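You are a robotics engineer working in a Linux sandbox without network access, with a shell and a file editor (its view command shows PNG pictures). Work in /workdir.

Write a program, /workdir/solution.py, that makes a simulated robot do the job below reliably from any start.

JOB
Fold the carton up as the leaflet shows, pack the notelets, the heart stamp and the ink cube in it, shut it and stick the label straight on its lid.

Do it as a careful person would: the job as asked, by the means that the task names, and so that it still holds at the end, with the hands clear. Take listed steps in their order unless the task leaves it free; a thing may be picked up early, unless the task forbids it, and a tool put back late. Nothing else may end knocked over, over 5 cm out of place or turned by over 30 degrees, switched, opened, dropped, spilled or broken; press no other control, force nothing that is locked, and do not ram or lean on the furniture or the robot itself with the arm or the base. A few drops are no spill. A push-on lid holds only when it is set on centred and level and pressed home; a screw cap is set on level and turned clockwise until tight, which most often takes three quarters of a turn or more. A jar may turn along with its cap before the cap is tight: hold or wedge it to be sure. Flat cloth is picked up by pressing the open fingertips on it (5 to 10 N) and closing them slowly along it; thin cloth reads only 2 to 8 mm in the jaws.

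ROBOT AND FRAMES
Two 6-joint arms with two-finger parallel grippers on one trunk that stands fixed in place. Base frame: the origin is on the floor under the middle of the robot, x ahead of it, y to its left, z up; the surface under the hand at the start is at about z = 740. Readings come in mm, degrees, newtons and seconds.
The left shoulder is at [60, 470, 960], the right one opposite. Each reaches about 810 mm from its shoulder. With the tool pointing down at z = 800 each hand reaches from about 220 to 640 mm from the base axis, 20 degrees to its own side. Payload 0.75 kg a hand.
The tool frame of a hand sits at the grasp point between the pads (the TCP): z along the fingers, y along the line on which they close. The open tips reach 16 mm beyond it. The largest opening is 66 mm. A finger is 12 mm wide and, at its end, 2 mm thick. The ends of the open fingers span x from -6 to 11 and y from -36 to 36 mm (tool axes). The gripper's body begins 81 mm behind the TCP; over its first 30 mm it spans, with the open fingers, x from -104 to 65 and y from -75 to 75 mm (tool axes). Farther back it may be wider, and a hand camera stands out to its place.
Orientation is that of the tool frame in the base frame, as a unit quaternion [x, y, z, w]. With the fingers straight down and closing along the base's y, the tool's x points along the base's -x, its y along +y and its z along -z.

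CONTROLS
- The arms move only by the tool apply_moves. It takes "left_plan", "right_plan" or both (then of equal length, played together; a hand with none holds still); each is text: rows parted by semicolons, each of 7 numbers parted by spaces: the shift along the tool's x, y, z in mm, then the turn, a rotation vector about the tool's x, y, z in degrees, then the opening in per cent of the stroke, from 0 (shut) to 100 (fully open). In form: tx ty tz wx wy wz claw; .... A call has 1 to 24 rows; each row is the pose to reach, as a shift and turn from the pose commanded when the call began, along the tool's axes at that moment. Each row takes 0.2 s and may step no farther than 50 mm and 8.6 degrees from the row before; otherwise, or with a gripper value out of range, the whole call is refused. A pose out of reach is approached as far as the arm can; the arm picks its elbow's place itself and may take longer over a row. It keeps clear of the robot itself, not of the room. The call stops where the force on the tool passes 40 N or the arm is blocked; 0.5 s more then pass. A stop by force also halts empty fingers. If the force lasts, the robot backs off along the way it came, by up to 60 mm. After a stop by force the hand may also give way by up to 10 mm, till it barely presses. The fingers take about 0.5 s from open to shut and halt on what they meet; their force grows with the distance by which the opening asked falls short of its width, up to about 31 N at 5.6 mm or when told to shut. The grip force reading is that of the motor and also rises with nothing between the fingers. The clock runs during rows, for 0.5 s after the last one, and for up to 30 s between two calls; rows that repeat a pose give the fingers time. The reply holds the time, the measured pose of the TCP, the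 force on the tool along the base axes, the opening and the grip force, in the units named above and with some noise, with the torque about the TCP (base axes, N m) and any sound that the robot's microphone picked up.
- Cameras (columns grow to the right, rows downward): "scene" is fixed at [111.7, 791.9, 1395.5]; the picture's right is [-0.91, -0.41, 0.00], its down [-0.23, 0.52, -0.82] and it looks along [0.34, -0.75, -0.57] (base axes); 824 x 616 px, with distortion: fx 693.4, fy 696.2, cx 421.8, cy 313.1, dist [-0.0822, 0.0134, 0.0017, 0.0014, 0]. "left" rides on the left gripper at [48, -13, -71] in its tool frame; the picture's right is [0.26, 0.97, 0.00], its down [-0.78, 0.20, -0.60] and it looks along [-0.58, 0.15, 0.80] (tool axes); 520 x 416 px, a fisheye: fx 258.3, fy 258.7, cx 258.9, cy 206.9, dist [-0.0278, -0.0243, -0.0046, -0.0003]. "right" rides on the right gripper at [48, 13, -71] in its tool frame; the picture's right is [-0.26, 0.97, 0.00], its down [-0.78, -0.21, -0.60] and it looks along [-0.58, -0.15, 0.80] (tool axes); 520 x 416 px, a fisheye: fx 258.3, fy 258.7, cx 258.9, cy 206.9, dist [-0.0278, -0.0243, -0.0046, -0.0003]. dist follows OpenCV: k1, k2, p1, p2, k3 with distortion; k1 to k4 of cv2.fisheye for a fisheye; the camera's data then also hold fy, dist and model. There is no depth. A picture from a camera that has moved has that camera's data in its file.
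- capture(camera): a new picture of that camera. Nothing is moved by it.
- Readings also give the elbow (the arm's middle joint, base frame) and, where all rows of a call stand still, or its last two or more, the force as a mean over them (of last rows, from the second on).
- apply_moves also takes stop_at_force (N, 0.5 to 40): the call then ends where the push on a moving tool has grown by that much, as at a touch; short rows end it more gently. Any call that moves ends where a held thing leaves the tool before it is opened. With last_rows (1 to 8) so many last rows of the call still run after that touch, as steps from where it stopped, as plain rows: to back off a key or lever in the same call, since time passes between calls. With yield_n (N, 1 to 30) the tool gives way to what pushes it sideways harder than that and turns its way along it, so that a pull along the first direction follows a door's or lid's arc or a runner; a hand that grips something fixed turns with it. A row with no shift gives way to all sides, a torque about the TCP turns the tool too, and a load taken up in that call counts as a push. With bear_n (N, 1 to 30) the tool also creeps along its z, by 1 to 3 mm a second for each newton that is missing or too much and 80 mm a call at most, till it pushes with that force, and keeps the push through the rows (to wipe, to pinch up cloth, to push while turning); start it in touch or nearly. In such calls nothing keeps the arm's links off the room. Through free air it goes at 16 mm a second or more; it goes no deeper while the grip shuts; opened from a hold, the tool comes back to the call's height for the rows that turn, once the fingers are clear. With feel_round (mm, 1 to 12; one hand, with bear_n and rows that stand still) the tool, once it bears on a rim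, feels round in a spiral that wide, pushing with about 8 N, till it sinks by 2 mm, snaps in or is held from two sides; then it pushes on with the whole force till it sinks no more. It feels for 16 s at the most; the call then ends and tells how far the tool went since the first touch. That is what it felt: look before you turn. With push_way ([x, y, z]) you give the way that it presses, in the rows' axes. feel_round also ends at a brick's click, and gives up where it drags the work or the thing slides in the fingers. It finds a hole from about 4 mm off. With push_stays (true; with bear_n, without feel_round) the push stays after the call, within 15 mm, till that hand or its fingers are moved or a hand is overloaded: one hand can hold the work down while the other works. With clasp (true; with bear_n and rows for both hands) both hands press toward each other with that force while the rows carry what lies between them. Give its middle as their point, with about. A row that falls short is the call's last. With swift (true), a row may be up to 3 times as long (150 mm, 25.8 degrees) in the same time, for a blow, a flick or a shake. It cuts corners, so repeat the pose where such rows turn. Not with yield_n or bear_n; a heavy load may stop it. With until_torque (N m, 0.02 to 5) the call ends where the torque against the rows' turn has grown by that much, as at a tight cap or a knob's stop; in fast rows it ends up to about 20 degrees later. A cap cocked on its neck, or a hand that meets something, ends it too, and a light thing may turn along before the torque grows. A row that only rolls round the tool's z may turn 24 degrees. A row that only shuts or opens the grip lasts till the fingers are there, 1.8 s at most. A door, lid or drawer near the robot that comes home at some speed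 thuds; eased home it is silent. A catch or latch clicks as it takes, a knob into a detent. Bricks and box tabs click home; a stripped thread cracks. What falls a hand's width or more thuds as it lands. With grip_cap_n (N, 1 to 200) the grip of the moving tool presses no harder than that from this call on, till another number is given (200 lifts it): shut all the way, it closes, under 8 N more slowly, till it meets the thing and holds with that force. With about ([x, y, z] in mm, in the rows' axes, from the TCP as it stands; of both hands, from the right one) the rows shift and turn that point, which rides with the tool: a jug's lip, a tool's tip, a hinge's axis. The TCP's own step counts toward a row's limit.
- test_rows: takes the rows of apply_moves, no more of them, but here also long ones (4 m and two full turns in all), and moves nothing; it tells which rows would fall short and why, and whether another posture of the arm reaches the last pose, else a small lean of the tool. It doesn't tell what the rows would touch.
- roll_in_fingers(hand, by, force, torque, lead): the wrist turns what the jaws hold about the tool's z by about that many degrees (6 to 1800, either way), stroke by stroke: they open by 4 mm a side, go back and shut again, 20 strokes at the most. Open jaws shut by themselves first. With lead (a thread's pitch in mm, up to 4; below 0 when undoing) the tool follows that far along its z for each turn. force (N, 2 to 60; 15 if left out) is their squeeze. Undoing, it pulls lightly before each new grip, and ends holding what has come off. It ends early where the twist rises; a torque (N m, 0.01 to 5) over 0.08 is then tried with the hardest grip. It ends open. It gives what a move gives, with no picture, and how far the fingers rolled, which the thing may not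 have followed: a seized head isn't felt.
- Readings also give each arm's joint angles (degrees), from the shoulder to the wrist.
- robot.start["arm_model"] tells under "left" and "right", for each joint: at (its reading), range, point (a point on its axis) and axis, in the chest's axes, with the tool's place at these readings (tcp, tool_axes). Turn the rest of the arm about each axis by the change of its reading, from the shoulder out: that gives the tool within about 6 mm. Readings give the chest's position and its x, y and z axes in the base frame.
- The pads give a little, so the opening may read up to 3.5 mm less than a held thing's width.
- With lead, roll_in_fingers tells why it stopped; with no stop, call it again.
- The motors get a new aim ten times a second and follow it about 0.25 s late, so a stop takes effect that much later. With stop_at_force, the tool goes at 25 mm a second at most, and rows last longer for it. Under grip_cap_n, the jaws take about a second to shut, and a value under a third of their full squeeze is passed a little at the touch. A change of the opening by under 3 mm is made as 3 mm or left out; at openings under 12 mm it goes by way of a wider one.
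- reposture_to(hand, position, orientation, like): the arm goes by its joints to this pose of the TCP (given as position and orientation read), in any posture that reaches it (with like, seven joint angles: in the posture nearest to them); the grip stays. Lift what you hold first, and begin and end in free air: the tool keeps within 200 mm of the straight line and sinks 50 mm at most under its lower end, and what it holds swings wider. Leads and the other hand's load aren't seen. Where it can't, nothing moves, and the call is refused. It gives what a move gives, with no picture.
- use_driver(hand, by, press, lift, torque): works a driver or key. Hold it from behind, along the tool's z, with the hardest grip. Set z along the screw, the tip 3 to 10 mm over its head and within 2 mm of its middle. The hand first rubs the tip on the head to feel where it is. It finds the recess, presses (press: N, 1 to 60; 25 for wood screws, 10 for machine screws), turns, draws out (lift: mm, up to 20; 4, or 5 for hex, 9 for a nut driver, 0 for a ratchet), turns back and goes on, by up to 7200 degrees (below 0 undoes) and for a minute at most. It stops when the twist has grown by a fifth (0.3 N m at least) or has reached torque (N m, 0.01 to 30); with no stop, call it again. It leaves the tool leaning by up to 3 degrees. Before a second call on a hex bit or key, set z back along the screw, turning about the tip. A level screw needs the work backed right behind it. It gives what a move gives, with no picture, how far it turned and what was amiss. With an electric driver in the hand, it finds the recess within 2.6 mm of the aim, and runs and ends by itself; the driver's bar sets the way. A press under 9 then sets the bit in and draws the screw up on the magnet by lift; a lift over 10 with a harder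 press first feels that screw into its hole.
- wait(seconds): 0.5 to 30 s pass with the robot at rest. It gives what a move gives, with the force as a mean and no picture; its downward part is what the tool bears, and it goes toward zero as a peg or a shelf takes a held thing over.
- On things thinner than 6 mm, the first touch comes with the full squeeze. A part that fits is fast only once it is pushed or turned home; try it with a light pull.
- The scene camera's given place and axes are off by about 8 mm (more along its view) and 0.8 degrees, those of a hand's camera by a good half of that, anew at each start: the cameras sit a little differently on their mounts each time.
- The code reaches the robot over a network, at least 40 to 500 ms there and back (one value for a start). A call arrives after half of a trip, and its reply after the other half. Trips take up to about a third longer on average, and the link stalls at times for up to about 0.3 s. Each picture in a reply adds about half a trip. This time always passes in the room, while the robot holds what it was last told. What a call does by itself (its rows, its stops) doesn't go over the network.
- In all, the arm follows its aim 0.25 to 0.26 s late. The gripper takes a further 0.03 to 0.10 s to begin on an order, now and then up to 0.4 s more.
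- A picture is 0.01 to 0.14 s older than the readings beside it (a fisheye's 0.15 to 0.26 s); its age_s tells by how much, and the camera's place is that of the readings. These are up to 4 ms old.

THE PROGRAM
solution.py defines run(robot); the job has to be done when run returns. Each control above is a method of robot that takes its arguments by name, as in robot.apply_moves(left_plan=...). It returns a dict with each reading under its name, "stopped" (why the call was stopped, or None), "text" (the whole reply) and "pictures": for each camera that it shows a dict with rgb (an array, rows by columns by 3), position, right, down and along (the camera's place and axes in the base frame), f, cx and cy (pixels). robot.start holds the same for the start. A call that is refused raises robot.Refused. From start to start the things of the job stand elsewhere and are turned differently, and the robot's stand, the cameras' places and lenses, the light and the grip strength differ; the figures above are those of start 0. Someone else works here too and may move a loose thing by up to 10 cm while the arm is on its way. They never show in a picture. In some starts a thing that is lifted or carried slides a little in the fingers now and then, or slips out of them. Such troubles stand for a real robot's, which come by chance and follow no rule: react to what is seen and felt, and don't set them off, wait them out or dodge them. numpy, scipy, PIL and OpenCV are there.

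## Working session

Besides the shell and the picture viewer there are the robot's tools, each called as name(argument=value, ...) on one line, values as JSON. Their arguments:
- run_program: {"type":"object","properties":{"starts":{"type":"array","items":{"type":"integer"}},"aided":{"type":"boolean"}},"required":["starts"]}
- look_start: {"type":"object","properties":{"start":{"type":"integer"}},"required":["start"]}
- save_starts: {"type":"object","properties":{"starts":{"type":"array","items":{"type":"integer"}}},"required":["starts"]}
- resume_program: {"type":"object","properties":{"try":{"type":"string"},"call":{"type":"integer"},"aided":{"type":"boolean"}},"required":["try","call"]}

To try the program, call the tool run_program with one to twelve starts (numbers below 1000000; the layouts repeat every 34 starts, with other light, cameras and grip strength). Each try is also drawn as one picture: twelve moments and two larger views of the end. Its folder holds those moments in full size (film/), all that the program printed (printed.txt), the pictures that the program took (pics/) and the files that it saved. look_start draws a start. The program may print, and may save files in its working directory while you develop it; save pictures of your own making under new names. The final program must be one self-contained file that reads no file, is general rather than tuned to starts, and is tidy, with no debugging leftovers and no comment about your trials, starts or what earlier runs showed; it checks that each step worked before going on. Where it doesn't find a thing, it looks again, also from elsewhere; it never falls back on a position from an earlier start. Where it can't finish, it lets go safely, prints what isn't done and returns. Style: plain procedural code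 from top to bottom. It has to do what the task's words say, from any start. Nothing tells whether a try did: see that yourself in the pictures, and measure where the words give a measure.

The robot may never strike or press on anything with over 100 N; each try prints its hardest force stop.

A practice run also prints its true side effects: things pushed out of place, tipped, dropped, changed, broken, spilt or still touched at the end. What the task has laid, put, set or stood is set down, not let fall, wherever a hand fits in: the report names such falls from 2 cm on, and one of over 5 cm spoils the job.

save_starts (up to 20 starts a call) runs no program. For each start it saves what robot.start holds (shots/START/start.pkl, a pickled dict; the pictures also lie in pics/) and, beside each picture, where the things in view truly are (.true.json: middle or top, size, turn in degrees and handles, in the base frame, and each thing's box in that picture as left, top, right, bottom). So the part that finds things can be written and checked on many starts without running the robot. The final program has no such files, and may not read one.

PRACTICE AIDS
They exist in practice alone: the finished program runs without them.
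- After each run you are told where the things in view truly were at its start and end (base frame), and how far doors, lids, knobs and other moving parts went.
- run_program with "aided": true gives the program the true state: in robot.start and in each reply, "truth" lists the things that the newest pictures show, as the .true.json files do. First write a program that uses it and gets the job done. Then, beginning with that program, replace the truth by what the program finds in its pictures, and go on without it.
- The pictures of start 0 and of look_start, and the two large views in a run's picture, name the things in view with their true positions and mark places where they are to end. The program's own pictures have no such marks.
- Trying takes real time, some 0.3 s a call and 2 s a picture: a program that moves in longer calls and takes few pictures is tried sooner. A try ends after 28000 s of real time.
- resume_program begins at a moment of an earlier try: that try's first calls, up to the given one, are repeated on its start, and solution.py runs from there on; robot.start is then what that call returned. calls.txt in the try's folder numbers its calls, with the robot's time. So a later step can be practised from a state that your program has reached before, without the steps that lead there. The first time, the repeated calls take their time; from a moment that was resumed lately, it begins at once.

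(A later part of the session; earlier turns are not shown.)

```bash
cd /workdir/f; cat d.py e.py
```

```text
# ---------------------------------------------------------------- finding the other things

def rectangle(u, v, width, depth):
    return np.array([(-1, -1), (1, -1), (1, 1), (-1, 1)]) * [width / 2, depth / 2] + [u, v]


def heart(v, width):
    t = np.linspace(0, 2 * np.pi, 40)
    return np.c_[16 * np.sin(t) ** 3, 13 * np.cos(t) - 5 * np.cos(2 * t) - 2 * np.cos(3 * t) - np.cos(4 * t) + 2.5] * width / 32 + [0, v]


WHITE, MAT = (235, 235, 232), (100, 118, 120)
SIZE = {'notelets': (36, 56, 18), 'heart stamp': (30, 30, 22), 'ink cube': (34, 34, 19), 'label': (48, 70, 0.5)}
BOARD, FEEDER = (140, 300, 6), (120, 118, 75)
# How each thing looks from above, with a little of what lies round it: colours and outlines, painted in order.
TOPS = {
    'notelets': [(MAT, rectangle(0, 0, 41, 61)), (WHITE, rectangle(0, 0, 36, 56)), ((55, 130, 70), rectangle(0, 0, 36, 22)),
                 ((120, 170, 130), rectangle(0, 0, 29, 4))],
    'heart stamp': [((130, 120, 100), rectangle(0, 0, 34, 34)), ((235, 200, 145), rectangle(0, 0, 30, 30)), ((35, 32, 30), heart(0, 19))],
    'ink cube': [((80, 85, 100), rectangle(0, 0, 38, 38)), ((100, 60, 145), rectangle(0, 0, 34, 34)), (WHITE, rectangle(0, 0, 29, 29)),
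                 ((200, 190, 215), rectangle(0, 5.5, 18, 7)), ((195, 180, 210), rectangle(0, -5, 16, 5))],
    'label': [((70, 75, 88), rectangle(0, 18, 54, 40)), (WHITE, rectangle(0, 0, 48, 70)), ((200, 130, 145), rectangle(0, 0, 42.5, 64.5)),
              (WHITE, rectangle(0, 0, 39.5, 61.5)), ((185, 55, 75), heart(-14.5, 17)), ((205, 150, 160), rectangle(0, 19, 21, 6)),
              ((205, 145, 155), rectangle(0, 6.5, 31, 5))],
}
TOPS['peeled label'] = TOPS['label'][1:]


def paint(shapes, scale, yaw=0):
    """An image (rows along y, columns along x) of turned shapes round its middle, and how much of each pixel they cover."""
    half = int(max(np.linalg.norm(corners, axis=1).max() for _, corners in shapes) / scale) + 1
    image = np.zeros((8 * half + 4, 8 * half + 4, 4), 'float32')
    for colour, corners in shapes:
        turned = corners @ rot('z', yaw)[:2, :2].T * 4 / scale + 4 * half + 1.5
        cv2.fillPoly(image, [np.round(8 * turned).astype('int32')], (*np.resize(colour, 3).tolist(), 1), shift=3)
    image = cv2.resize(image, None, fx=0.25, fy=0.25, interpolation=cv2.INTER_AREA)
    return image[..., :3] / np.maximum(image[..., 3:], 1e-6), image[..., 3]


def level_grid(low, high, scale, z):
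    x, y = np.meshgrid(np.arange(low[0], high[0], scale), np.arange(low[1], high[1], scale))
    return np.dstack([x, y, 0 * x + z])


def vivid(rgb):
    """Colours with their hue made stronger."""
    rgb = np.float32(rgb)
    return 2.5 * rgb - 1.5 * rgb.mean(-1, keepdims=True)


def fit_top(pic, name, guess):
    """Refine the middle of a thing's top and its yaw (x, y, z, yaw) at the height z; returns them and the likeness, up to 1."""
    colours, cover = paint(TOPS[name], 1)
    flat = np.argwhere(cover > 0.9)[:, ::-1] - len(cover) // 2
    wanted = vivid(colours[cover > 0.9])
    image, eye = vivid(cv2.GaussianBlur(pic['rgb'], (0, 0), 0.6)), pic['pose'][0]

    def middle(x):
        return eye + (np.r_[x[:2], guess[2]] - eye) * (1 - x[2] / (eye[2] - guess[2]))

    def unlike(x):
        pixels = project(pic, np.c_[flat, 0 * flat[:, 0]] @ rot('z', x[3]).T + middle(x))[None]
        clear = 1.001 - sample(pic['fingers'], pixels).T * ('label' in name)
        a, b = [unit((clear * (v - (clear * v).mean() / clear.mean())).ravel() + 1e-6) for v in (wanted, sample(image, pixels)[0])]
        return -a @ b * min(1, 0.3 + clear.mean()) + 0.01 * (x[2] / 6) ** 2
    start = np.r_[guess[:2], 0, guess[3]]
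    fit = minimize(unlike, start, method='Nelder-Mead',
                   options=dict(initial_simplex=start + np.vstack([np.zeros(4), np.diag([2, 2, 3, 6])]), xatol=0.1, fatol=1, maxfev=160))
    return np.r_[fit.x[:2], guess[2], fit.x[3]], -fit.fun


def find_top(pic, name, z, low, high):
    """Look for a thing with its top near height z between two corners; returns (x, y, z, yaw) and the likeness."""
    grid = level_grid(low, high, 2.5, z)
    view = vivid(sample(cv2.GaussianBlur(pic['rgb'], (0, 0), 0.8), project(pic, grid)))
    scores, yaws = [], np.arange(0, 360, 15)
    for yaw in yaws:
        colours, cover = paint(TOPS[name], 2.5, yaw)
        pattern = (vivid(colours) - vivid(colours)[cover > 0.5].mean()) * cover[..., None]
        total, square = [cv2.filter2D(view_power.mean(2), -1, cover) for view_power in (view, view ** 2)]
        match = sum(cv2.filter2D(view[..., k], -1, pattern[..., k]) for k in range(3)) - pattern.sum() * total / cover.sum()
        scores.append(match / np.sqrt(np.maximum(square - total ** 2 / cover.sum(), 0) + 400 * cover.sum()))
    best, turn, fits = np.max(scores, 0), np.argmax(scores, 0), []
    for _ in range(3):
        spot = np.unravel_index(best.argmax(), best.shape)
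        fits.append(fit_top(pic, name, np.r_[grid[spot], yaws[turn[spot]]]))
        best[np.linalg.norm(grid - grid[spot], axis=2) < 20] = -np.inf
    return max(fits, key=lambda fit: fit[1])


def find_shape(grid, evidence, shapes, yaws):
    """The x, y and yaw at which weighted shapes gather the most evidence from a map of the table."""
    best = (-np.inf, None)
    for yaw in yaws:
        weights, cover = paint(shapes, 5, yaw)
        pattern = weights[..., 0] * cover
        score = cv2.filter2D(np.float32(evidence), -1, pattern, borderType=cv2.BORDER_CONSTANT)
        if score.max() > best[0]:
            best = score.max(), np.r_[grid[np.unravel_index(score.argmax(), score.shape)][:2], yaw]
    return best[1]


def map_table(pics):
    """Note where the parts board, the leaflet and the table's front edge are."""
    grid = level_grid((100, -750), (950, 700), 5, TABLE + 3)
    sums, weights = np.zeros((3,) + grid.shape[:2]), 0.02
    for pic in pics:
        pixels = project(pic, grid)
        r, g, b = np.moveaxis(np.float32(sample(pic['rgb'], pixels)), 2, 0)
        total, eye = r + g + b + 30, pic['pose'][0]
        weight = (sample(pic['hidden'], pixels, 1) < 0.1) * ((eye[2] - TABLE) / np.linalg.norm(grid - eye, axis=2)) ** 2
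        wood = (r - b > 0.07 * total) & (g - b > 0.03 * total) & (weight > 0.3)
        warm = (r - b) / total
        bright, usual = (np.median(total[wood]), np.median(warm[wood])) if wood.any() else (450, 0.13)
        board = (warm < usual - 0.08) & (g + b - 2 * r > -0.04 * total) & (total < bright) & (total > 0.55 * bright)
        white = (abs(warm) < 0.06) & (abs(r - g) < 0.035 * total) & (total > 0.95 * bright)
        sums += weight * np.array([2 * board - 1, 2 * white - 1, np.clip(np.log(total / bright), -0.6, 0)])
        weights = weights + weight
    board, white, light = sums / weights
    board = find_shape(grid, board, [(-1, rectangle(0, 0, BOARD[0] + 50, BOARD[1] + 50)), (1, rectangle(0, 0, *BOARD[:2]))], np.arange(0, 180, 3))
    foot = find_shape(grid, white, [(-1, rectangle(0, -7, 500, 66)), (1, rectangle(0, 13, 420, 26))], np.arange(-130, -49, 2))
    edge = find_shape(grid, light * (grid[..., 0] < 450), [(-1, rectangle(0, -8, 700, 16)), (1, rectangle(0, 8, 700, 16))], [-90])
    S['things']['board'] = box((*board[:2], TABLE - 20), board[2], np.add(BOARD, (0, 0, 46)))
    S['things']['leaflet'] = box(np.r_[foot[:2], TABLE] + rot('z', foot[2]) @ rot('x', 54) @ [0, 150, -27], foot[2], (430, 360, 60), 54)
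    S['table edge'] = edge[0]


def spot_thing(pic, name, low=(150, -750), high=(850, 700)):
    """Look in a picture for the label or a thing to pack, between two corners, and note where it is; False if it is not there."""
    size = SIZE[name]
    spot, likeness = find_top(pic, name, TABLE + (FEEDER if name == 'label' else BOARD)[2] + size[2], low, high)
    if likeness < 0.72:
        return False
    if name == 'label':
        S['things']['feeder'] = box(np.r_[spot[:2], TABLE + FEEDER[2] / 2] + rot('z', spot[3]) @ [0, 48, 0], spot[3], FEEDER)
    elif box_gap(np.r_[spot[:2], TABLE], *S['things']['board']) > 0:
        spot[:3] = on_level(pic, project(pic, spot[:3]), TABLE + size[2])
    S['things'][name] = box(spot[:3] - [0, 0, size[2] / 2], spot[3], size)
    return True


def spot_again(h, name):
    """Look for a thing round where it was; returns how far it has moved."""
    before = S['things'][name][0]
    if not spot_thing(look(h), name, before[:2] - 140, before[:2] + 140):
        del S['things'][name]
        raise Failed('the %s is not where it was' % name)
    return np.linalg.norm(S['things'][name][0] - before)


def search(name, pics=()):
    """Find a thing in these pictures, or else from one new view after another."""
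    h = 'left' if name == 'label' else 'right'
    if any(spot_thing(pic, name) for pic in pics if pic['hand'] == h):
        return
    for x, y in [(380, 330), (380, 160), (520, 260), (520, 440), (320, 480), (400, 0)]:
        pose = over(x, -SIDE[h] * y, 200, tilt(0, -10, -90))
        if is_free(h, pose):
            travel(h, pose)
            if spot_thing(look(h), name):
                return
    raise Failed('the %s is nowhere to be seen' % name)


# ---------------------------------------------------------------- the first look round

# Views as (mm ahead, mm to the hand's own side, height, lean to that side, lean ahead, the camera's side)
HIGH_VIEWS = [(-20, 110, 280, 0, 0, -90), (0, 130, 170, 15, 0, 0), (-20, 70, 160, 22, -12, -50)]
LOW_VIEWS = [(0, 40, 60, 22, 12, -55), (0, 30, 60, 28, -10, 50), (-10, 20, 60, 18, 30, 0)]
ASIDE = (-10, 310, 290, 0, 0, -90)


def view_pose(h, view, x=350, y=0):
    s, (ahead, aside, z, du, dv, az) = SIDE[h], view
    return over(x + ahead, y - s * aside, z, tilt(s * du, dv, 90 - s * (90 - az)))


def stand_aside(h):
    travel(h, view_pose(h, ASIDE))


def take_views(views, x=350, y=0):
    """Pictures from both hands in turn, while the other stands aside."""
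    pics = []
    for h in HANDS:
        for pose in [view_pose(h, view, x, y) for view in views]:
            if is_free(h, pose):
                travel(h, pose)
                pics.append(look(h))
        stand_aside(h)
    return pics


def map_things(pics):
    for pic in pics:
        pic['pose'] = camera_pose(pic['hand'], pic['q'])
    map_table(pics)
    for name in SIZE:
        search(name, pics)


def survey():
    """Find everything on the table, and measure the arms and the cameras on the flat blank."""
    pics, fitted, places = [], [], []
    for h in sorted(HANDS, key=lambda h: -abs(now(h)[0][1])):
        stand_aside(h)
        pics.append(look(h))
    pics += take_views(HIGH_VIEWS)
    for pic in pics:
        place = search_place(pic, {})[0]
        if place is not None and fit_rim(pic, place):
            fitted.append(pic)
            places.append(place)
    if min(sum(pic['hand'] == h for pic in fitted) for h in HANDS) < 2:
        raise Failed('the flat carton is not seen well')
    groups = [(np.median(places, 0), fitted)]
    place, misfit = calibrate(groups)
    if misfit > 2.5:
        raise Failed('the pictures of the flat carton do not agree')
    S['place'] = place
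    map_things(pics)
    for pic in take_views(LOW_VIEWS, np.clip(place[0], 320, 400), np.clip(place[1], -80, 80)):
        found = search_place(pic, {}, place)[0]
        if found is not None and fit_rim(pic, found):
            if np.linalg.norm(found - place) > 14:
                place = found
                groups.append((place, []))
            groups[-1][1].append(pic)
    S['place'], misfit = calibrate(groups)
    if misfit > 2.5:
        raise Failed('the pictures of the flat carton do not agree')
    map_things(pics)


# ---------------------------------------------------------------- watching the carton

def parked(h):
    return at(SIDE[h] * 190, 0, 150, tilt(SIDE[h] * 10, 0, own(h)), 100)


def front_view(h):
    return at(SIDE[h] * 150, -30, 130, tilt(SIDE[h] * 8, 0, -90), 100)


def along_wing(h):
    return at(SIDE[h] * 80, -40, 130, tilt(SIDE[h] * 8, 0, -90), 100)


def visit(h, pose):
    """Travel to a view, unless the hand is about there or cannot be; True if it is there."""
    p, R = aim(h)
    if np.linalg.norm(p - pose[0]) < 25 and np.linalg.norm(to_vec(R.T @ pose[1])) < 8:
        return True
    for view in (pose, back(pose, 0, 50), (pose[0] + [50, 0, 20],) + pose[1:], (pose[0] + [-50, -SIDE[h] * 50, 20],) + pose[1:]):
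        if is_free(h, view, 10):
            travel(h, view)
            return True
    return False


def observe(h, view=parked, also=None):
    """Look at the carton with one hand, from one view or two, and update its place and angles; returns how far it has moved."""
    before, more = S['place'], [look(h)] if also and visit(h, also(h)) else []
    for pose in (view and view(h), front_view(h) if view is parked else parked(h), view_pose(h, HIGH_VIEWS[0])):
        if pose and not visit(h, pose):
            continue
        pic = look(h)
        fit = track([pic] + more, before, S['angles'], S['unsure'])
        if fit[2] < 0.75 or np.linalg.norm(fit[0] - before) > 12:
            found = search_place(pic, S['angles'], before)[0]
            if found is not None:
                fit = max(fit, track([pic] + more, found, S['angles'], S['unsure']), key=lambda fit: fit[2])
        if fit[2] > 0.55:
            S['place'], S['angles'] = fit[:2]
            return np.linalg.norm((S['place'] - before) * [1, 1, 1.5])
        more = []
    raise Failed('the carton does not look as it should')


# ---------------------------------------------------------------- holding the carton down and dragging it

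def on_flap(h):
    return at(SIDE[h] * 143, 0, 4, tilt(SIDE[h] * 20, 0, own(h)), 100)


def on_base(h):
    return at(SIDE[h] * 17, -8, 4, tilt(SIDE[h] * 17, 0, 90 + SIDE[h] * 68), 0)


def on_side(h):
    """The fingers astride a side wall; once the carton is packed they lean away from where the tuck flap will swing."""
    v, z, lean = (-12, 35, -33) if len(S['packed']) == 3 else (-10, 32, -25)
    return at(SIDE[h] * 73, v, z, tilt(0, lean, -90), 60)


def on_wall(h):
    return at(SIDE[h] * 32, -46, 32, tilt(SIDE[h] * 15, 0, own(h)), 50)


def on_outer(h):
    """The shut fingertips on a flat outer wall, with the hand turned to suit the arm and not the carton."""
    origin, M = frame(S['place'])
    x, y, _ = origin + SIDE[h] * 112 * M[:, 0]
    return opened(over(x, y, 2.5, tilt(SIDE[h] * 15, np.clip((340 - x) / 8, -20, 15), own(h))), 0)


def on_floor(h):
    return at(SIDE[h] * 15, 0, 2.5, tilt(SIDE[h] * 12, 0, own(h)), 100 if max(S['angles']['front'], S['angles']['back']) < 20 else 66)


def on_floor_across(h):
    return at(0, 0, 2.5, tilt(0, 12 if S['place'][0] < 330 else -8, -90), 100)


def on_lid(h):
    return at(0, 0, 51, tilt(SIDE[h] * 5, 0, own(h)), 100)


def on_board(h):
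    """The shut fingertips on a free part of the parts board, well away from the carton."""
    (centre, R, half), carton = S['things']['board'], cKDTree(carton_points())
    spots = sorted(product((-52, 52), (-115, -45, 45, 115)), key=lambda spot: 2 * abs(spot[1]) - carton.query(centre + R @ [*spot, half[2]])[0])
    for x, y, _ in (centre + R @ [*spot, 0] for spot in spots):
        for lean in (0, 20):
            pose = opened(over(x, y, BOARD[2] + 2, tilt(0, -lean, -90)), 0)
            if is_free(h, back(pose, 0, 8), 7) and is_free(h, back(pose, 25, 50), 7):
                return pose
    raise Failed('there is no room for a finger on the parts board')


CLAMPS = (on_side, on_wall)


def touch(h, spot, force):
    """Bring a hand to a spot, watched by the other if that is free, and push down or clamp there."""
    if not S['holds']:
        visit(OTHER[h], parked(OTHER[h]))
    travel(h, back(spot(h), 25, 50))
    if not S['holds'] and observe(OTHER[h]) > 15:
        raise Failed('the carton has been moved')
    S['holds'][h], pose = spot, spot(h)
    go(h, back(pose, 0, 8), step=25, rest=0)
    go(h, pose, step=4, rest=0)
    if spot in CLAMPS:
        go(h, opened(pose, 0), rest=3, grip_cap_n=20)
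        if spot is on_side and not 2 < opening(h) < 10:
            raise Failed('the side wall is not between the fingers')
    press(h, [0, 0, -force], shares=(0.25, 0.5, 0.75, 1))


def release():
    """Take the hands that hold the carton off it."""
    holds, S['holds'] = S['holds'], {}
    for h, spot in holds.items():
        press(h, [0, 0, 2])
        pose = now(h) + (55 if spot in CLAMPS else S['grip'][h],)
        if spot in CLAMPS:
            path = [back(pose, distance) for distance in (0, 0, 0, 8, 18, 32, 45)]
            path += [(path[-1][0] + SIDE[h] * aside * frame(S['place'])[1][:, 0],) + pose[1:] for aside in (15, 35)]
        else:
            path = [back(pose, 0, z) for z in (5, 12, 30, 60)]
        follow({h: path}, rest=0, grip_cap_n=200)
    for h in holds:
        visit(h, parked(h))


def pinned():
    """Whether the parts board lies on a flap of the flat blank."""
    return S['angles']['front'] < 80 and box_gap(carton_points(), *S['things']['board']).min() < 4


def drag_ways():
    """The ways {hand: spot} to take hold of the carton for dragging it, and whether each can also turn it."""
    angles = S['angles']
    floors = [on_floor, on_floor_across] if angles['back'] < 20 else [on_floor]
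    if angles['lid'] > 75:
        return [({h: on_lid}, False) for h in HANDS]
    if min(angles['left top'], angles['right top']) > 80:
        return [({h: spot}, True) for spot in CLAMPS for h in HANDS]
    if angles['front'] > 80:
        return [({h: on_wall}, True) for h in HANDS] + [({h: on_floor}, False) for h in HANDS]
    if pinned():
        return [({'left': spot, 'right': on_board}, False) for spot in floors + [on_outer]]
    return [(dict.fromkeys(HANDS, on_outer), True)] + [({h: spot}, False) for spot in floors for h in HANDS]


def drag(goal, way):
    """Slide the carton to a place."""
    release()
    forces = {h: {on_side: 1, on_wall: 1, on_lid: 8, on_board: 10}.get(spot, 20 if pinned() else 12) for h, spot in way.items()}
    for h, spot in way.items():
        touch(h, spot, forces[h])
    for h in set(HANDS) - set(way):
        stand_aside(h)
    move, paths, push = goal - S['place'], {}, {}
    n = int(max(np.linalg.norm(move[:2]) / 12, abs(move[2]) / 3)) + 2
    turns, shifts = carried(S['place'] + np.outer(np.arange(1, n + 1) / n, move))
    for h in (h for h in way if way[h] is not on_board):
        p, R = now(h)
        paths[h] = [(M @ p + t, M @ R, S['grip'][h]) for M, t in zip(turns, shifts)]
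        taut = SIDE[h] * 0.2 * frame(goal)[1][:, 0] * (way[h] is on_outer)
        push[h] = forces[h] * (0.3 * unit(paths[h][-1][0] - p + 1e-6) + taut - [0, 0, 1]), TIP
    follow(paths, push=push)
    S['place'] = goal
    release()
    observe(next(iter(way)))


# ---------------------------------------------------------------- choosing where the carton lies for a step

def carried(places):
    """The turns and shifts that take the carton from where it is to each of these places."""
    origin, M = frame(S['place'])
    turns = Rot.from_rotvec(places[:, 2:] * [0, 0, 1], degrees=True).as_matrix() @ M.T
    return turns, np.c_[places[:, :2], np.full(len(places), TABLE)] - turns @ origin


def joint_ease(needs, places):
    """For each place of the carton, the degrees that the joints have to spare on these paths [(hand, poses)]."""
    turns, shifts = carried(places)
    ease = []
    for h, path in needs:
        p, R = [np.array([pose[k] for pose in path]) for k in (0, 1)]
        q, spare = postures(h, p @ turns.transpose(0, 2, 1) + shifts[:, None], turns[:, None] @ R)
        jump = abs(np.diff(q, axis=1)).max((1, 2), initial=0)
        ease.append(np.minimum(np.minimum(spare - 1.5, q[..., 4] / 2 - 4).min(1), 100 - jump))
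    return np.min(ease, 0)


def hand_ease(needs, place):
    """The millimetres that the hands have to spare to the things round the carton, with the carton at this place."""
    (turn,), (shift,) = carried(place[None])
    balls = np.vstack([hand_at(h, pose) for h, path in needs for pose in path])
    return (clearance(balls[:, :3] @ turn.T + shift) - balls[:, 3]).min() - 4


def price(ease):
    return 20 * np.exp(-np.maximum(ease, -30) / 3)


def drag_plans():
    """The places that the carton may be dragged to, its own first, and for each the effort and the way of holding it."""
    yaws = np.r_[S['place'][2], np.arange(-130, -49, 10)]
    places = np.vstack([S['place'], np.stack(np.meshgrid(np.arange(260, 481, 12.0), np.arange(-200, 201, 16.0), yaws), -1).reshape(-1, 3)])
    ways, efforts = [way for way in drag_ways() if not set(way[0]) & set(S['load'])], []
    for way, turns in ways:
        needs = holding(way)
        ease = joint_ease(needs, places)
        ease = np.minimum(ease, min(ease[0], hand_ease(needs, places[0])))
        efforts.append(price(2 * ease) + (3 if turns else np.where(places[:, 2] == yaws[0], 4, np.inf)))
    effort = np.min(efforts, 0) + np.linalg.norm((places - places[0]) * [1, 1, 2], axis=1) / 120
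    effort[0] = 0
    for place in S['shunned']:
        effort += 8 * (np.linalg.norm((places - place) * [1, 1, 2], axis=1) < 35)
    return places, effort, [ways[k][0] for k in np.argmin(efforts, 0)]


def holding(way):
    return [(h, [spot(h), back(spot(h), 25, 50)]) for h, spot in way.items() if spot is not on_board]


def best_place(needs, places, effort, ways, gap=2):
    """The cost of doing these paths at the best of the places, with this gap round the carton, and the number of that place."""
    joints, best = joint_ease(needs, places), (np.inf, None)
    turns, shifts = placed(S['place'], S['angles'])
    points = (np.einsum('nij,nj->ni', turns[EDGE_PANEL], EDGE_POINT) + shifts[EDGE_PANEL])[::2]
    touching = (clearance(points) < 3).sum()
    for i in np.argsort(price(joints) + effort):
        if price(joints[i]) + effort[i] >= min(best[0], 200):
            break
        turns, shifts = carried(S['place'] + np.outer(np.arange(1, 11) / 10, places[i] - S['place']))
        moved = points @ turns.transpose(0, 2, 1) + shifts[:, None]
        ease = min(joints[i], clearance(moved[-1]).min() - gap, moved[-1][moved[-1][:, 2] < TABLE + 5, 0].min() - S['table edge'] + 12)
        if price(ease) + effort[i] < best[0]:
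            total = price(min(ease, hand_ease(needs + holding(ways[i] if i else {}), places[i]))) + effort[i]
            if total < best[0] and (clearance(moved) < 3).sum(1).max() <= 1.2 * touching:
                best = total, i
    return best


def arrange(options, needs, extra=lambda option: 0):
    """Of several ways to do a step, pick the easiest and drag the carton to where it can be done; needs(option) gives its paths."""
    for attempt in range(5):
        (places, effort, ways), best = drag_plans(), (200, None, None)
        effort[1:] += 2 * attempt
        for option in sorted(options, key=extra):
            if extra(option) < best[0]:
                cost, i = best_place(needs(option), places, effort, ways)
                best = min(best, (cost + extra(option), i, option), key=lambda plan: plan[0])
        cost, i, option = best
        if cost > 14 and (attempt == 0 or pinned()):
            # First bring the carton to where it has room and can be turned.
            turning = dict.fromkeys(HANDS, on_outer) if S['angles']['front'] < 80 else drag_ways()[0][0]
            i = best_place(holding(turning), places, effort / 4, ways, 14)[1] or i
        if i is None:
            break
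        if i == 0:
            return option
        drag(places[i], ways[i])
    raise Failed('the carton cannot be brought to a place with room for this')


def carry(h, path):
    """Take a loaded hand to the start of path() over the carton, with the other hand watching whether that has moved."""
    for _ in range(3):
        if joint_ease([(h, path())], S['place'][None])[0] < 0 or hand_ease([(h, path())], S['place']) < -2:
            arrange([h], lambda h: [(h, path())])
        visit(OTHER[h], parked(OTHER[h]))
        travel(h, path()[0])
        if observe(OTHER[h]) < 8:
            return
    raise Failed('the carton does not lie still')


def prepare(hands, paths, spot):
    """Arrange the carton for one of these hands to follow its paths while the other holds it at a spot; returns the working hand."""
    holds = {h: {OTHER[h]: spot} for h in hands}
    h = arrange(hands, lambda h: [(h, path) for path in paths(h)] + holding(holds[h]), lambda h: 2 * (S['holds'] != holds[h]))
    if S['holds'] != holds[h]:
        release()
        touch(OTHER[h], spot, 5 if spot is on_side else 21)
    return h
```

```bash
cd /workdir/f; sed -n 1,380p g.py
```

```text
# ---------------------------------------------------------------- bending panels

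def chain(name):
    """The hinges from the base out to a panel."""
    return [] if name == 'base' else chain(PANELS[name][0]) + [name]


def angles_of(name):
    return tuple(S['angles'][hinge] for hinge in chain(name))


def clamped(grip, mark, width=0):
    """The pose that clamps a panel. A grip is (hand, panel, u, v on the blank); a mark is the hinges' angles and the hand's slant."""
    h, name, u, v = grip
    s = SIDE[h]
    R, t = fold(dict(zip(chain(name), mark)))[name]
    tool = R @ axes(-rot('z', s * mark[-1]) @ np.r_[PANELS[name][2], 0], [0, 0, s])
    return at(*(R @ [s * u, v, 0] + t), tool, width / 0.66, TIP - [0, s * max(width, CARD) / 2, 0])


def bend_path(grip, marks):
    start = opened(clamped(grip, marks[0]), 36)
    return [back(start, 50), start] + sweep(clamped, grip, marks, 30)


def clamp(grip, mark, width, force):
    """Come in over a panel's free edge and shut the fingers on it."""
    h, pose = grip[0], opened(clamped(grip, mark), width)
    travel(h, back(pose, 50))
    go(h, pose, step=18, rest=0)
    go(h, opened(pose, 0), rest=3, grip_cap_n=force)


def close_under(grip, mark):
    """Shut the fingers on a panel while the one under it stays where it is."""
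    follow({grip[0]: [clamped(grip, mark, width) for width in (32, 24, 16, 8, 0)]}, rest=3, grip_cap_n=14)


def let_go(grip, mark, width, distance=50):
    h, pose = grip[0], opened(clamped(grip, mark), width)
    S['angles'].update(zip(chain(grip[1]), mark))
    go(h, pose, rest=2, grip_cap_n=200)
    go(h, back(pose, distance), rest=0)


def overbend(grip, marks, seconds, **options):
    """Swing a clamped panel through the marks, give the crease time at the farthest, and let it go at the last."""
    farthest = np.argmax([max(mark[:-1]) for mark in marks])
    follow({grip[0]: sweep(clamped, grip, marks[:farthest + 1], 7)}, rest=0, **options)
    wait(seconds)
    follow({grip[0]: sweep(clamped, grip, marks[farthest:], 8)})
    let_go(grip, marks[-1], 20)


def pinch_path(h, edge, v, roll):
    s = SIDE[h]
    return [finger_at(s * (edge + 5), v, 0, tilt(0, 0, -90), [s, 0, 0], 66), finger_at(s * (edge - 57), v, 0, tilt(-s * roll, 0, -90), [-s, 0, 0], 66)]


def pinch(h, edge, v, roll):
    """Catch a flat flap's edge with the outer fingertip and bend the flap up by rolling the hand about the inner one."""
    s, R = SIDE[h], tilt(SIDE[h] * S['lean'][h], 0, -90)
    start, inward = finger_at(s * (edge + 5), v, 0, R, [s, 0, 0], 66), [-s, 0, 0]
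    travel(h, back(start, 0, 70))
    go(h, back(start, 0, 7), step=30, rest=0)
    go(h, start, step=3.6, push={h: ([0, 0, -9], TIP)}, rest=0)
    press(h, [0, 0, -18], pad(R, inward, 24), (0.75, 1))
    before = local(h)[0]
    send({h: [opened(S['command'][h], 42)] * 5}, grip_cap_n=11)
    width, S['joints'][h], slide = opening(h) + 1, read_joints(h), s * (local(h)[0] - before)
    # The lean shares the push between the fingers: the one that bears too little slides over the card.
    if slide > 1.5 or width < 50:
        S['lean'][h] = np.clip(S['lean'][h] + (0.7 if slide < -4 else -0.5), -1, 4)
    pivot, R = pad(R, inward, width), frame(S['place'])[1].T @ now(h)[1]
    spot, rolled, caught = local(h, pivot), R, False
    if width > 50:
        path = [at(*spot, rot('y', -s * roll * t) @ R, 42 / 0.66, pad(R, inward, width - 3 * t * t)) for t in np.arange(1, 6) / 5]
        follow({h: path}, push={h: ([0, 0, -18], pivot)}, rest=0)
        rolled, caught = rot('y', -s * roll) @ R, opening(h) > 46
        if caught:
            wait(3)
        follow({h: path[-1:]}, push={h: ([0, 0, -5], pivot)})
    ends = [(4, rolled, min(100, (opening(h) + 3) / 0.66)), (8, rolled, 100), (50, rolled, 100), (80, R, 100)]
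    go(h, *[at(*(spot + [0, 0, z]), tool, grip, pivot) for z, tool, grip in ends], turn=7, rest=0, grip_cap_n=200)
    return caught


def lift_edge(h, names, edge, v, roll):
    """Pinch a flat flap until its edge stands high enough for a finger to get under it."""
    caught = False
    for _ in range(5):
        if sum(S['angles'][name] for name in names) > (6 if caught else 14):
            return
        caught = pinch(h, edge, v, roll)
        S['angles'][names[-1]] += 16 * caught
        observe(h, None)
    raise Failed('the edge of the %s does not come up' % names[-1])


# ---------------------------------------------------------------- the front and back walls

WALLS = {'front': (93, -71, [(0, 55, -10), (60, 42, -35), (90, 10, -62), (124, -5, -62), (82, 0, -75)]),
         'back': (99, 71, [(0, 55, 20), (50, 45, 42), (85, 15, 60), (104, 0, 60), (62, 0, 56)])}


def wall_plan(h, wall):
    """The grip on a wall's ear, the marks that raise the wall by it, and the way of the finger that scoops the ear up."""
    u, v, marks = WALLS[wall]
    grip = (h, '%s %s ear' % (h, wall), u, v)
    end = clamped(grip, marks[0], 40)
    R = frame(S['place'])[1].T @ end[1]
    return grip, marks, [finger_at(SIDE[h] * u, v * 72 / 71, z, R, [0, 0, -1], 40) for u, z in ((125, 60), (122, 4.5), (106, 4))] + [end]


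def wall_paths(h, wall):
    grip, marks, scoop = wall_plan(h, wall)
    return [pinch_path(h, 114.5, grip[3] * 66 / 71, 32), scoop + sweep(clamped, grip, marks, 30) + [back(clamped(grip, marks[-1], 20), 50)]]


def raise_wall(wall):
    h = prepare(HANDS, lambda h: wall_paths(h, wall), on_flap)
    ear = '%s %s ear' % (h, wall)
    S['unsure'] = {wall: (0, 90), ear: (-10, 45)}
    for _ in range(3):
        observe(h)
        if S['angles'][wall] > 40:
            return
        lift_edge(h, [ear], 114.5, WALLS[wall][1] * 66 / 71, 32)
        grip, marks, scoop = wall_plan(h, wall)
        travel(h, scoop[0])
        go(h, scoop[1], step=25, rest=0)
        go(h, *scoop[2:], step=6, rest=0)
        close_under(grip, marks[0])
        follow({h: sweep(clamped, grip, marks[:3], 6)}, rest=0)
        overbend(grip, marks[2:], 5, grip_cap_n=200)
        S['angles'].update({wall: marks[-1][0] - 8, ear: 8})
    raise Failed('the %s wall does not stay up' % wall)


def back_plan(h, goal=157):
    marks = [angles_of('lid'), (90, 0), (125, -35), (goal, 90 - goal), (102, -34), (92, -35)]
    return (h, 'lid', 48, 142), [mark + (-48,) for mark in marks]


def set_back_wall():
    """Press the back wall far over by the lid, so that it springs back to upright."""
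    h = prepare(HANDS, lambda h: [bend_path(*back_plan(h))], on_flap)
    S['unsure'] = {'back': (30, 110), 'lid': (-50, 20), 'left back ear': (-45, 20), 'right back ear': (-45, 20)}
    for goal in (157, 161, 165):
        observe(h)
        if S['angles']['back'] > 82:
            return
        grip, marks = back_plan(h, goal)
        clamp(grip, marks[0], 46, 200)
        follow({h: sweep(clamped, grip, marks[:2], 6)}, rest=0)
        press(h, [0, 0, -6])
        top, force = local(h)[2], 12
        follow({h: sweep(clamped, grip, marks[1:3], 8)}, rest=0, push={h: ([0, 0, -7], TIP)})
        follow({h: sweep(clamped, grip, marks[2:4], 8)}, push={h: ([0, 0, -force], TIP)})
        for _ in range(3):
            angle = 180 - np.degrees(np.arcsin(np.clip(1 - (top - local(h)[2]) / 50, 0, 1)))
            force += np.clip(0.9 * (goal - angle), -5, 6)
            follow({h: [aim(h) + (0,)] * 4}, push={h: ([0, 0, -force], TIP)})
        follow({h: sweep(clamped, grip, marks[3:5], 9)})
        let_go(grip, marks[5], 46, 70)
        S['angles'].update({'back': 89, 'left back ear': -33, 'right back ear': -33})
    raise Failed('the back wall does not stay upright')


def on_front(h, mark):
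    """The shut fingertips on the outer face of the front wall, at the wall's angle."""
    R, t = fold({'front': mark[0]})['front']
    return at(*(R @ [SIDE[h] * 30, -84, -1.5] + t), tilt(SIDE[h] * 15, -14, own(h)), 0)


def set_front_wall():
    """Press the front wall far over with a fingertip, so that it springs back to upright."""
    h = prepare(HANDS, lambda h: [sweep(on_front, h, [[20], [153]], 30)], on_flap)
    S['unsure'] = {'front': (40, 110), 'left front ear': (-30, 20), 'right front ear': (-30, 20)}
    for goal in (153, 157, 161):
        observe(h)
        start, M = S['angles']['front'] - 24, frame(S['place'])[1]
        if S['angles']['front'] > 82:
            return
        travel(h, back(on_front(h, [start]), 0, 60))
        go(h, on_front(h, [start]), step=20, rest=0)
        follow({h: sweep(on_front, h, [[start], [125]], 9)}, push={h: (M @ [0, 1.5, 0], TIP)}, rest=0)
        way, force = M @ unit([0, 0.45, -1.9]), 9
        follow({h: sweep(on_front, h, [[125], [goal]], 7.5)}, push={h: (force * way, TIP)})
        for _ in range(2):
            _, v, z = local(h)
            force += np.clip(0.9 * (goal - 1 - np.degrees(np.arctan2(z - CARD / 2, -46 - v))), -5, 6)
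            follow({h: [aim(h) + (0,)] * 4}, push={h: (force * way, TIP)})
        follow({h: sweep(on_front, h, [[goal], [68]], 11)}, rest=0)
        go(h, back(aim(h), 0, 30), rest=0)
        S['angles'].update({'front': 89, 'left front ear': -15, 'right front ear': -15})
    raise Failed('the front wall does not stay upright')


# ---------------------------------------------------------------- the ears, the wings and the tuck flap

def flap_plan(h, name):
    """The grip on a flap and the marks that bend it far enough to stay folded."""
    *parents, angle = start = angles_of(name)
    if name == 'tuck':
        wall = parents[0]
        return (h, name, 28, 208), [mark + (-22,) for mark in (start, (wall, -35, max(angle, 55)), (wall, -75, 115), (wall, -48, 66))]
    if name.endswith('wing'):
        first = start + (np.interp(parents[1], [-40, 0], [45, 70]),)
        return (h, name, 97, 152), [first] + [(parents[0], 0, a, 73) for a in (max(angle, 30), 148, 90)]
    if 'back' in name:
        return (h, name, 101, 69), [start + (np.interp(angle, [-30, 45], [56, 73]),), (90, max(angle, 45), 73), (90, 150, 81), (90, 92, 78)]
    # The hand leans away from the lid while its motor swings past it.
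    first = start + (np.interp(angle, [20, 70], [-83, -95]),)
    return (h, name, 99, -69), [first, (90, max(angle, 75), -95), (90, 110, -95), (90, 150, -85), (90, 110, -95), (90, 92, -95)]


def fold_flap(name):
    hands, ear, wing = HANDS if name == 'tuck' else name.split()[:1], name.endswith('ear'), name.endswith('wing')
    h = prepare(hands, lambda h: [bend_path(*flap_plan(h, name))], on_flap if ear else on_side)
    S['unsure'] = {name: (-45, 110)} if ear else {'lid': (-55, 15), name: (-15, 100)}
    for _ in range(3):
        observe(h, parked, along_wing if wing else None)
        if S['angles'][name] > (48 if name == 'tuck' else 70):
            return
        grip, marks = flap_plan(h, name)
        clamp(grip, marks[0], 30 if ear else 38, 14)
        overbend(grip, marks, 4)
        S['angles'].update({name: 62, 'lid': -37} if name == 'tuck' else {name: 85})
    raise Failed('the %s does not stay folded' % name)


# ---------------------------------------------------------------- the side walls

def side_plan(h):
    """The grip on a side flap, the marks that raise it, and the way of the finger that curls its end up."""
    s, grip = SIDE[h], (h, h + ' inner', 156, 0)
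    marks = [(8, 11, 48, 0), (45, 8, 22, 0), (93, 3, 4, 0), (41, 3, 6, 0)]
    way = [(192, 60, 8), (192, 12, 8), (189, 2, 9), (177, 2, 9), (166, 20, 12), (151, 36, 16), (143, 39, 19)]
    return grip, marks, [finger_at(s * u, 0, z, tilt(s * lean, 0, -90), [s, 0, 0], 40) for u, z, lean in way] + [clamped(grip, marks[0], 40)]


def side_paths(h):
    grip, marks, curl = side_plan(h)
    return [pinch_path(h, 181, 6, 28), curl + sweep(clamped, grip, marks, 30) + [back(clamped(grip, marks[-1], 20), 50)]]


def raise_side(h):
    prepare([h], side_paths, on_base)
    S['unsure'] = {h + ' outer': (0, 70), h + ' inner': (0, 45)}
    for _ in range(3):
        observe(h, front_view)
        if S['angles'][h + ' outer'] > 28:
            return
        lift_edge(h, chain(h + ' inner'), 181, 6, 28)
        grip, marks, curl = side_plan(h)
        travel(h, curl[0])
        go(h, curl[1], step=25, rest=0)
        go(h, *curl[2:], step=6, rest=0)
        close_under(grip, marks[0])
        overbend(grip, marks, 3)
    raise Failed('the %s side does not stay up' % h)


def on_inner(h, mark, off=0):
    """The inner fingertip on the outer face of an inner wall. A mark is the side's two angles, the lean, the opening and how far out it touches."""
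    s, (outer, inner, lean, width, out) = SIDE[h], mark
    R, t = fold({h + ' outer': outer, h + ' top': inner / 2, h + ' inner': inner / 2})[h + ' inner']
    tool = tilt(s * lean, -8, -90)
    return at(*(R @ [s * (130.6 + out), 0, -off] + t), tool, width / 0.66, pad(tool, [-s, 0, 0], width + np.interp(outer + inner, [150, 190], [4, 0])))


def roll_marks(h):
    outer, top, inner = angles_of(h + ' inner')
    inner += top
    marks = [(88, 40, 25, 38, 26), (90, 90, 22, 39, 29), (90, 113, 18, 36, 33), (90, 145, 12, 27, 32), (90, 160, 6, 19, 30)]
    if inner < 35:
        return [(outer, inner, 32, 38, 26)] + marks
    return [(outer, inner, 26, 44, 28), (90, max(inner, 90), 20, 38, 31)] + [mark for mark in marks[2:] if mark[1] > inner + 10]


def roll_path(h):
    marks = roll_marks(h)
    start = on_inner(h, marks[0], 16)
    return [back(start, 15, 40), start] + sweep(on_inner, h, marks, 11)


def latch(h):
    """Squeeze a rolled side wall flat while easing it up, then press it down until its tabs click."""
    s, R, z = SIDE[h], tilt(0, -8, -90), 21
    go(h, at(s * 69.5, 0, z, R, 15 / 0.66), step=4)
    for width in (11.8, 8.6, 5.2):
        for _ in range(4):
            z += 2
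            follow({h: [at(s * (76.6 - max(width, 6) / 2), 0, z - d, R, width / 0.66) for d in (2, 1, 0)]}, push={h: ([0, 0, 5], TIP)})
            if opening(h) < max(width + 1.5, 6.2):
                break
    pose, S['joints'][h] = opened(now(h), 2.9), read_joints(h)
    follow({h: [pose]}, rest=3)
    for depth in (3, 6, 9, 12, 15):
        follow({h: [back(pose, 0, d - depth) for d in (1.5, 0)]}, push={h: ([0, 0, -14], TIP)})
        if S['clicked']:
            break
    press(h, [0, 0, 0])


def roll_side(h):
    prepare([h], lambda h: [roll_path(h)], on_base)
    S['unsure'] = {h + ' outer': (20, 95), h + ' inner': (-40, 100)}
    for _ in range(3):
        observe(h, front_view)
        if min(angles_of(h + ' top')) > 80:
            S['angles'].update(dict.fromkeys(chain(h + ' inner'), 90))
            return
        path = roll_path(h)
        travel(h, path[0])
        go(h, path[1], step=15, rest=0)
        follow({h: path[2:]}, rest=0)
        S['clicked'] = False
        for _ in range(3):
            if not S['clicked']:
                latch(h)
        send({h: [opened(S['command'][h], 40)] * 3})
        go(h, back(now(h), 55), rest=0)
        S['angles'].update(zip(chain(h + ' inner'), (90, 90, 90) if S['clicked'] else (60, 50, 50)))
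    raise Failed('the %s inner wall does not click home' % h)


# ---------------------------------------------------------------- packing

SLOTS = {'left': (-26, 4), 'back': (26, 20.5), 'front': (26, -18.5)}
PADS = TIP - [0, 0, 7]


def view_thing(h, name):
    """Find a thing anew and look at it from close by."""
    if name not in S['things']:
        search(name)
    x, y, z = S['things'][name][0]
    for lean in (0, 15, 30):
        pose = over(x - 25, y, z - TABLE + 85, tilt(0, -lean, -90))
        if is_free(h, pose):
            travel(h, pose)
            spot_again(h, name)
            return
    raise Failed('the %s is out of reach' % name)


def slot_of(name):
    """The notelets lie on the left; of the two cubes, the one that is farther off goes to the back."""
    if name == 'notelets':
        return SLOTS['left']
    first = [other for other in S['packed'] if other not in (name, 'notelets')]
    return SLOTS['front' if first else 'back']


def put_pose(name, style):
    return at(*slot_of(name), CARD + 12, tilt(0, -style[0], style[1]), (SIZE[name][0] + 8) / 0.66, PADS)


def put_path(name, style):
    return [back(put_pose(name, style), 62), put_pose(name, style)]


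def take_pose(name, style):
    """A style is the hand's lean and its camera's side in the carton, and how the thing is turned there."""
    centre, R, half = S['things'][name]
    R = R @ rot('z', style[2]) @ tilt(0, -style[0], style[1])
    return centre + [0, 0, 12 - half[2]] - R @ PADS, R, 100


def grasp_cost(h, name, style):
    take, put = take_pose(name, style), put_pose(name, style)
    balls, inside = hand_at(h, take), hand_at(h, put)
    others = np.min([box_gap(balls[:, :3], *thing) for key, thing in S['things'].items() if key not in (name, 'board')], 0)
    walls = carton_points()
    walls = cKDTree(walls[walls[:, 2] > TABLE + 3])
    q, spare = postures(h, np.array([take[0], back(take, 0, 50)[0]]), np.array([take[1]] * 2))
```

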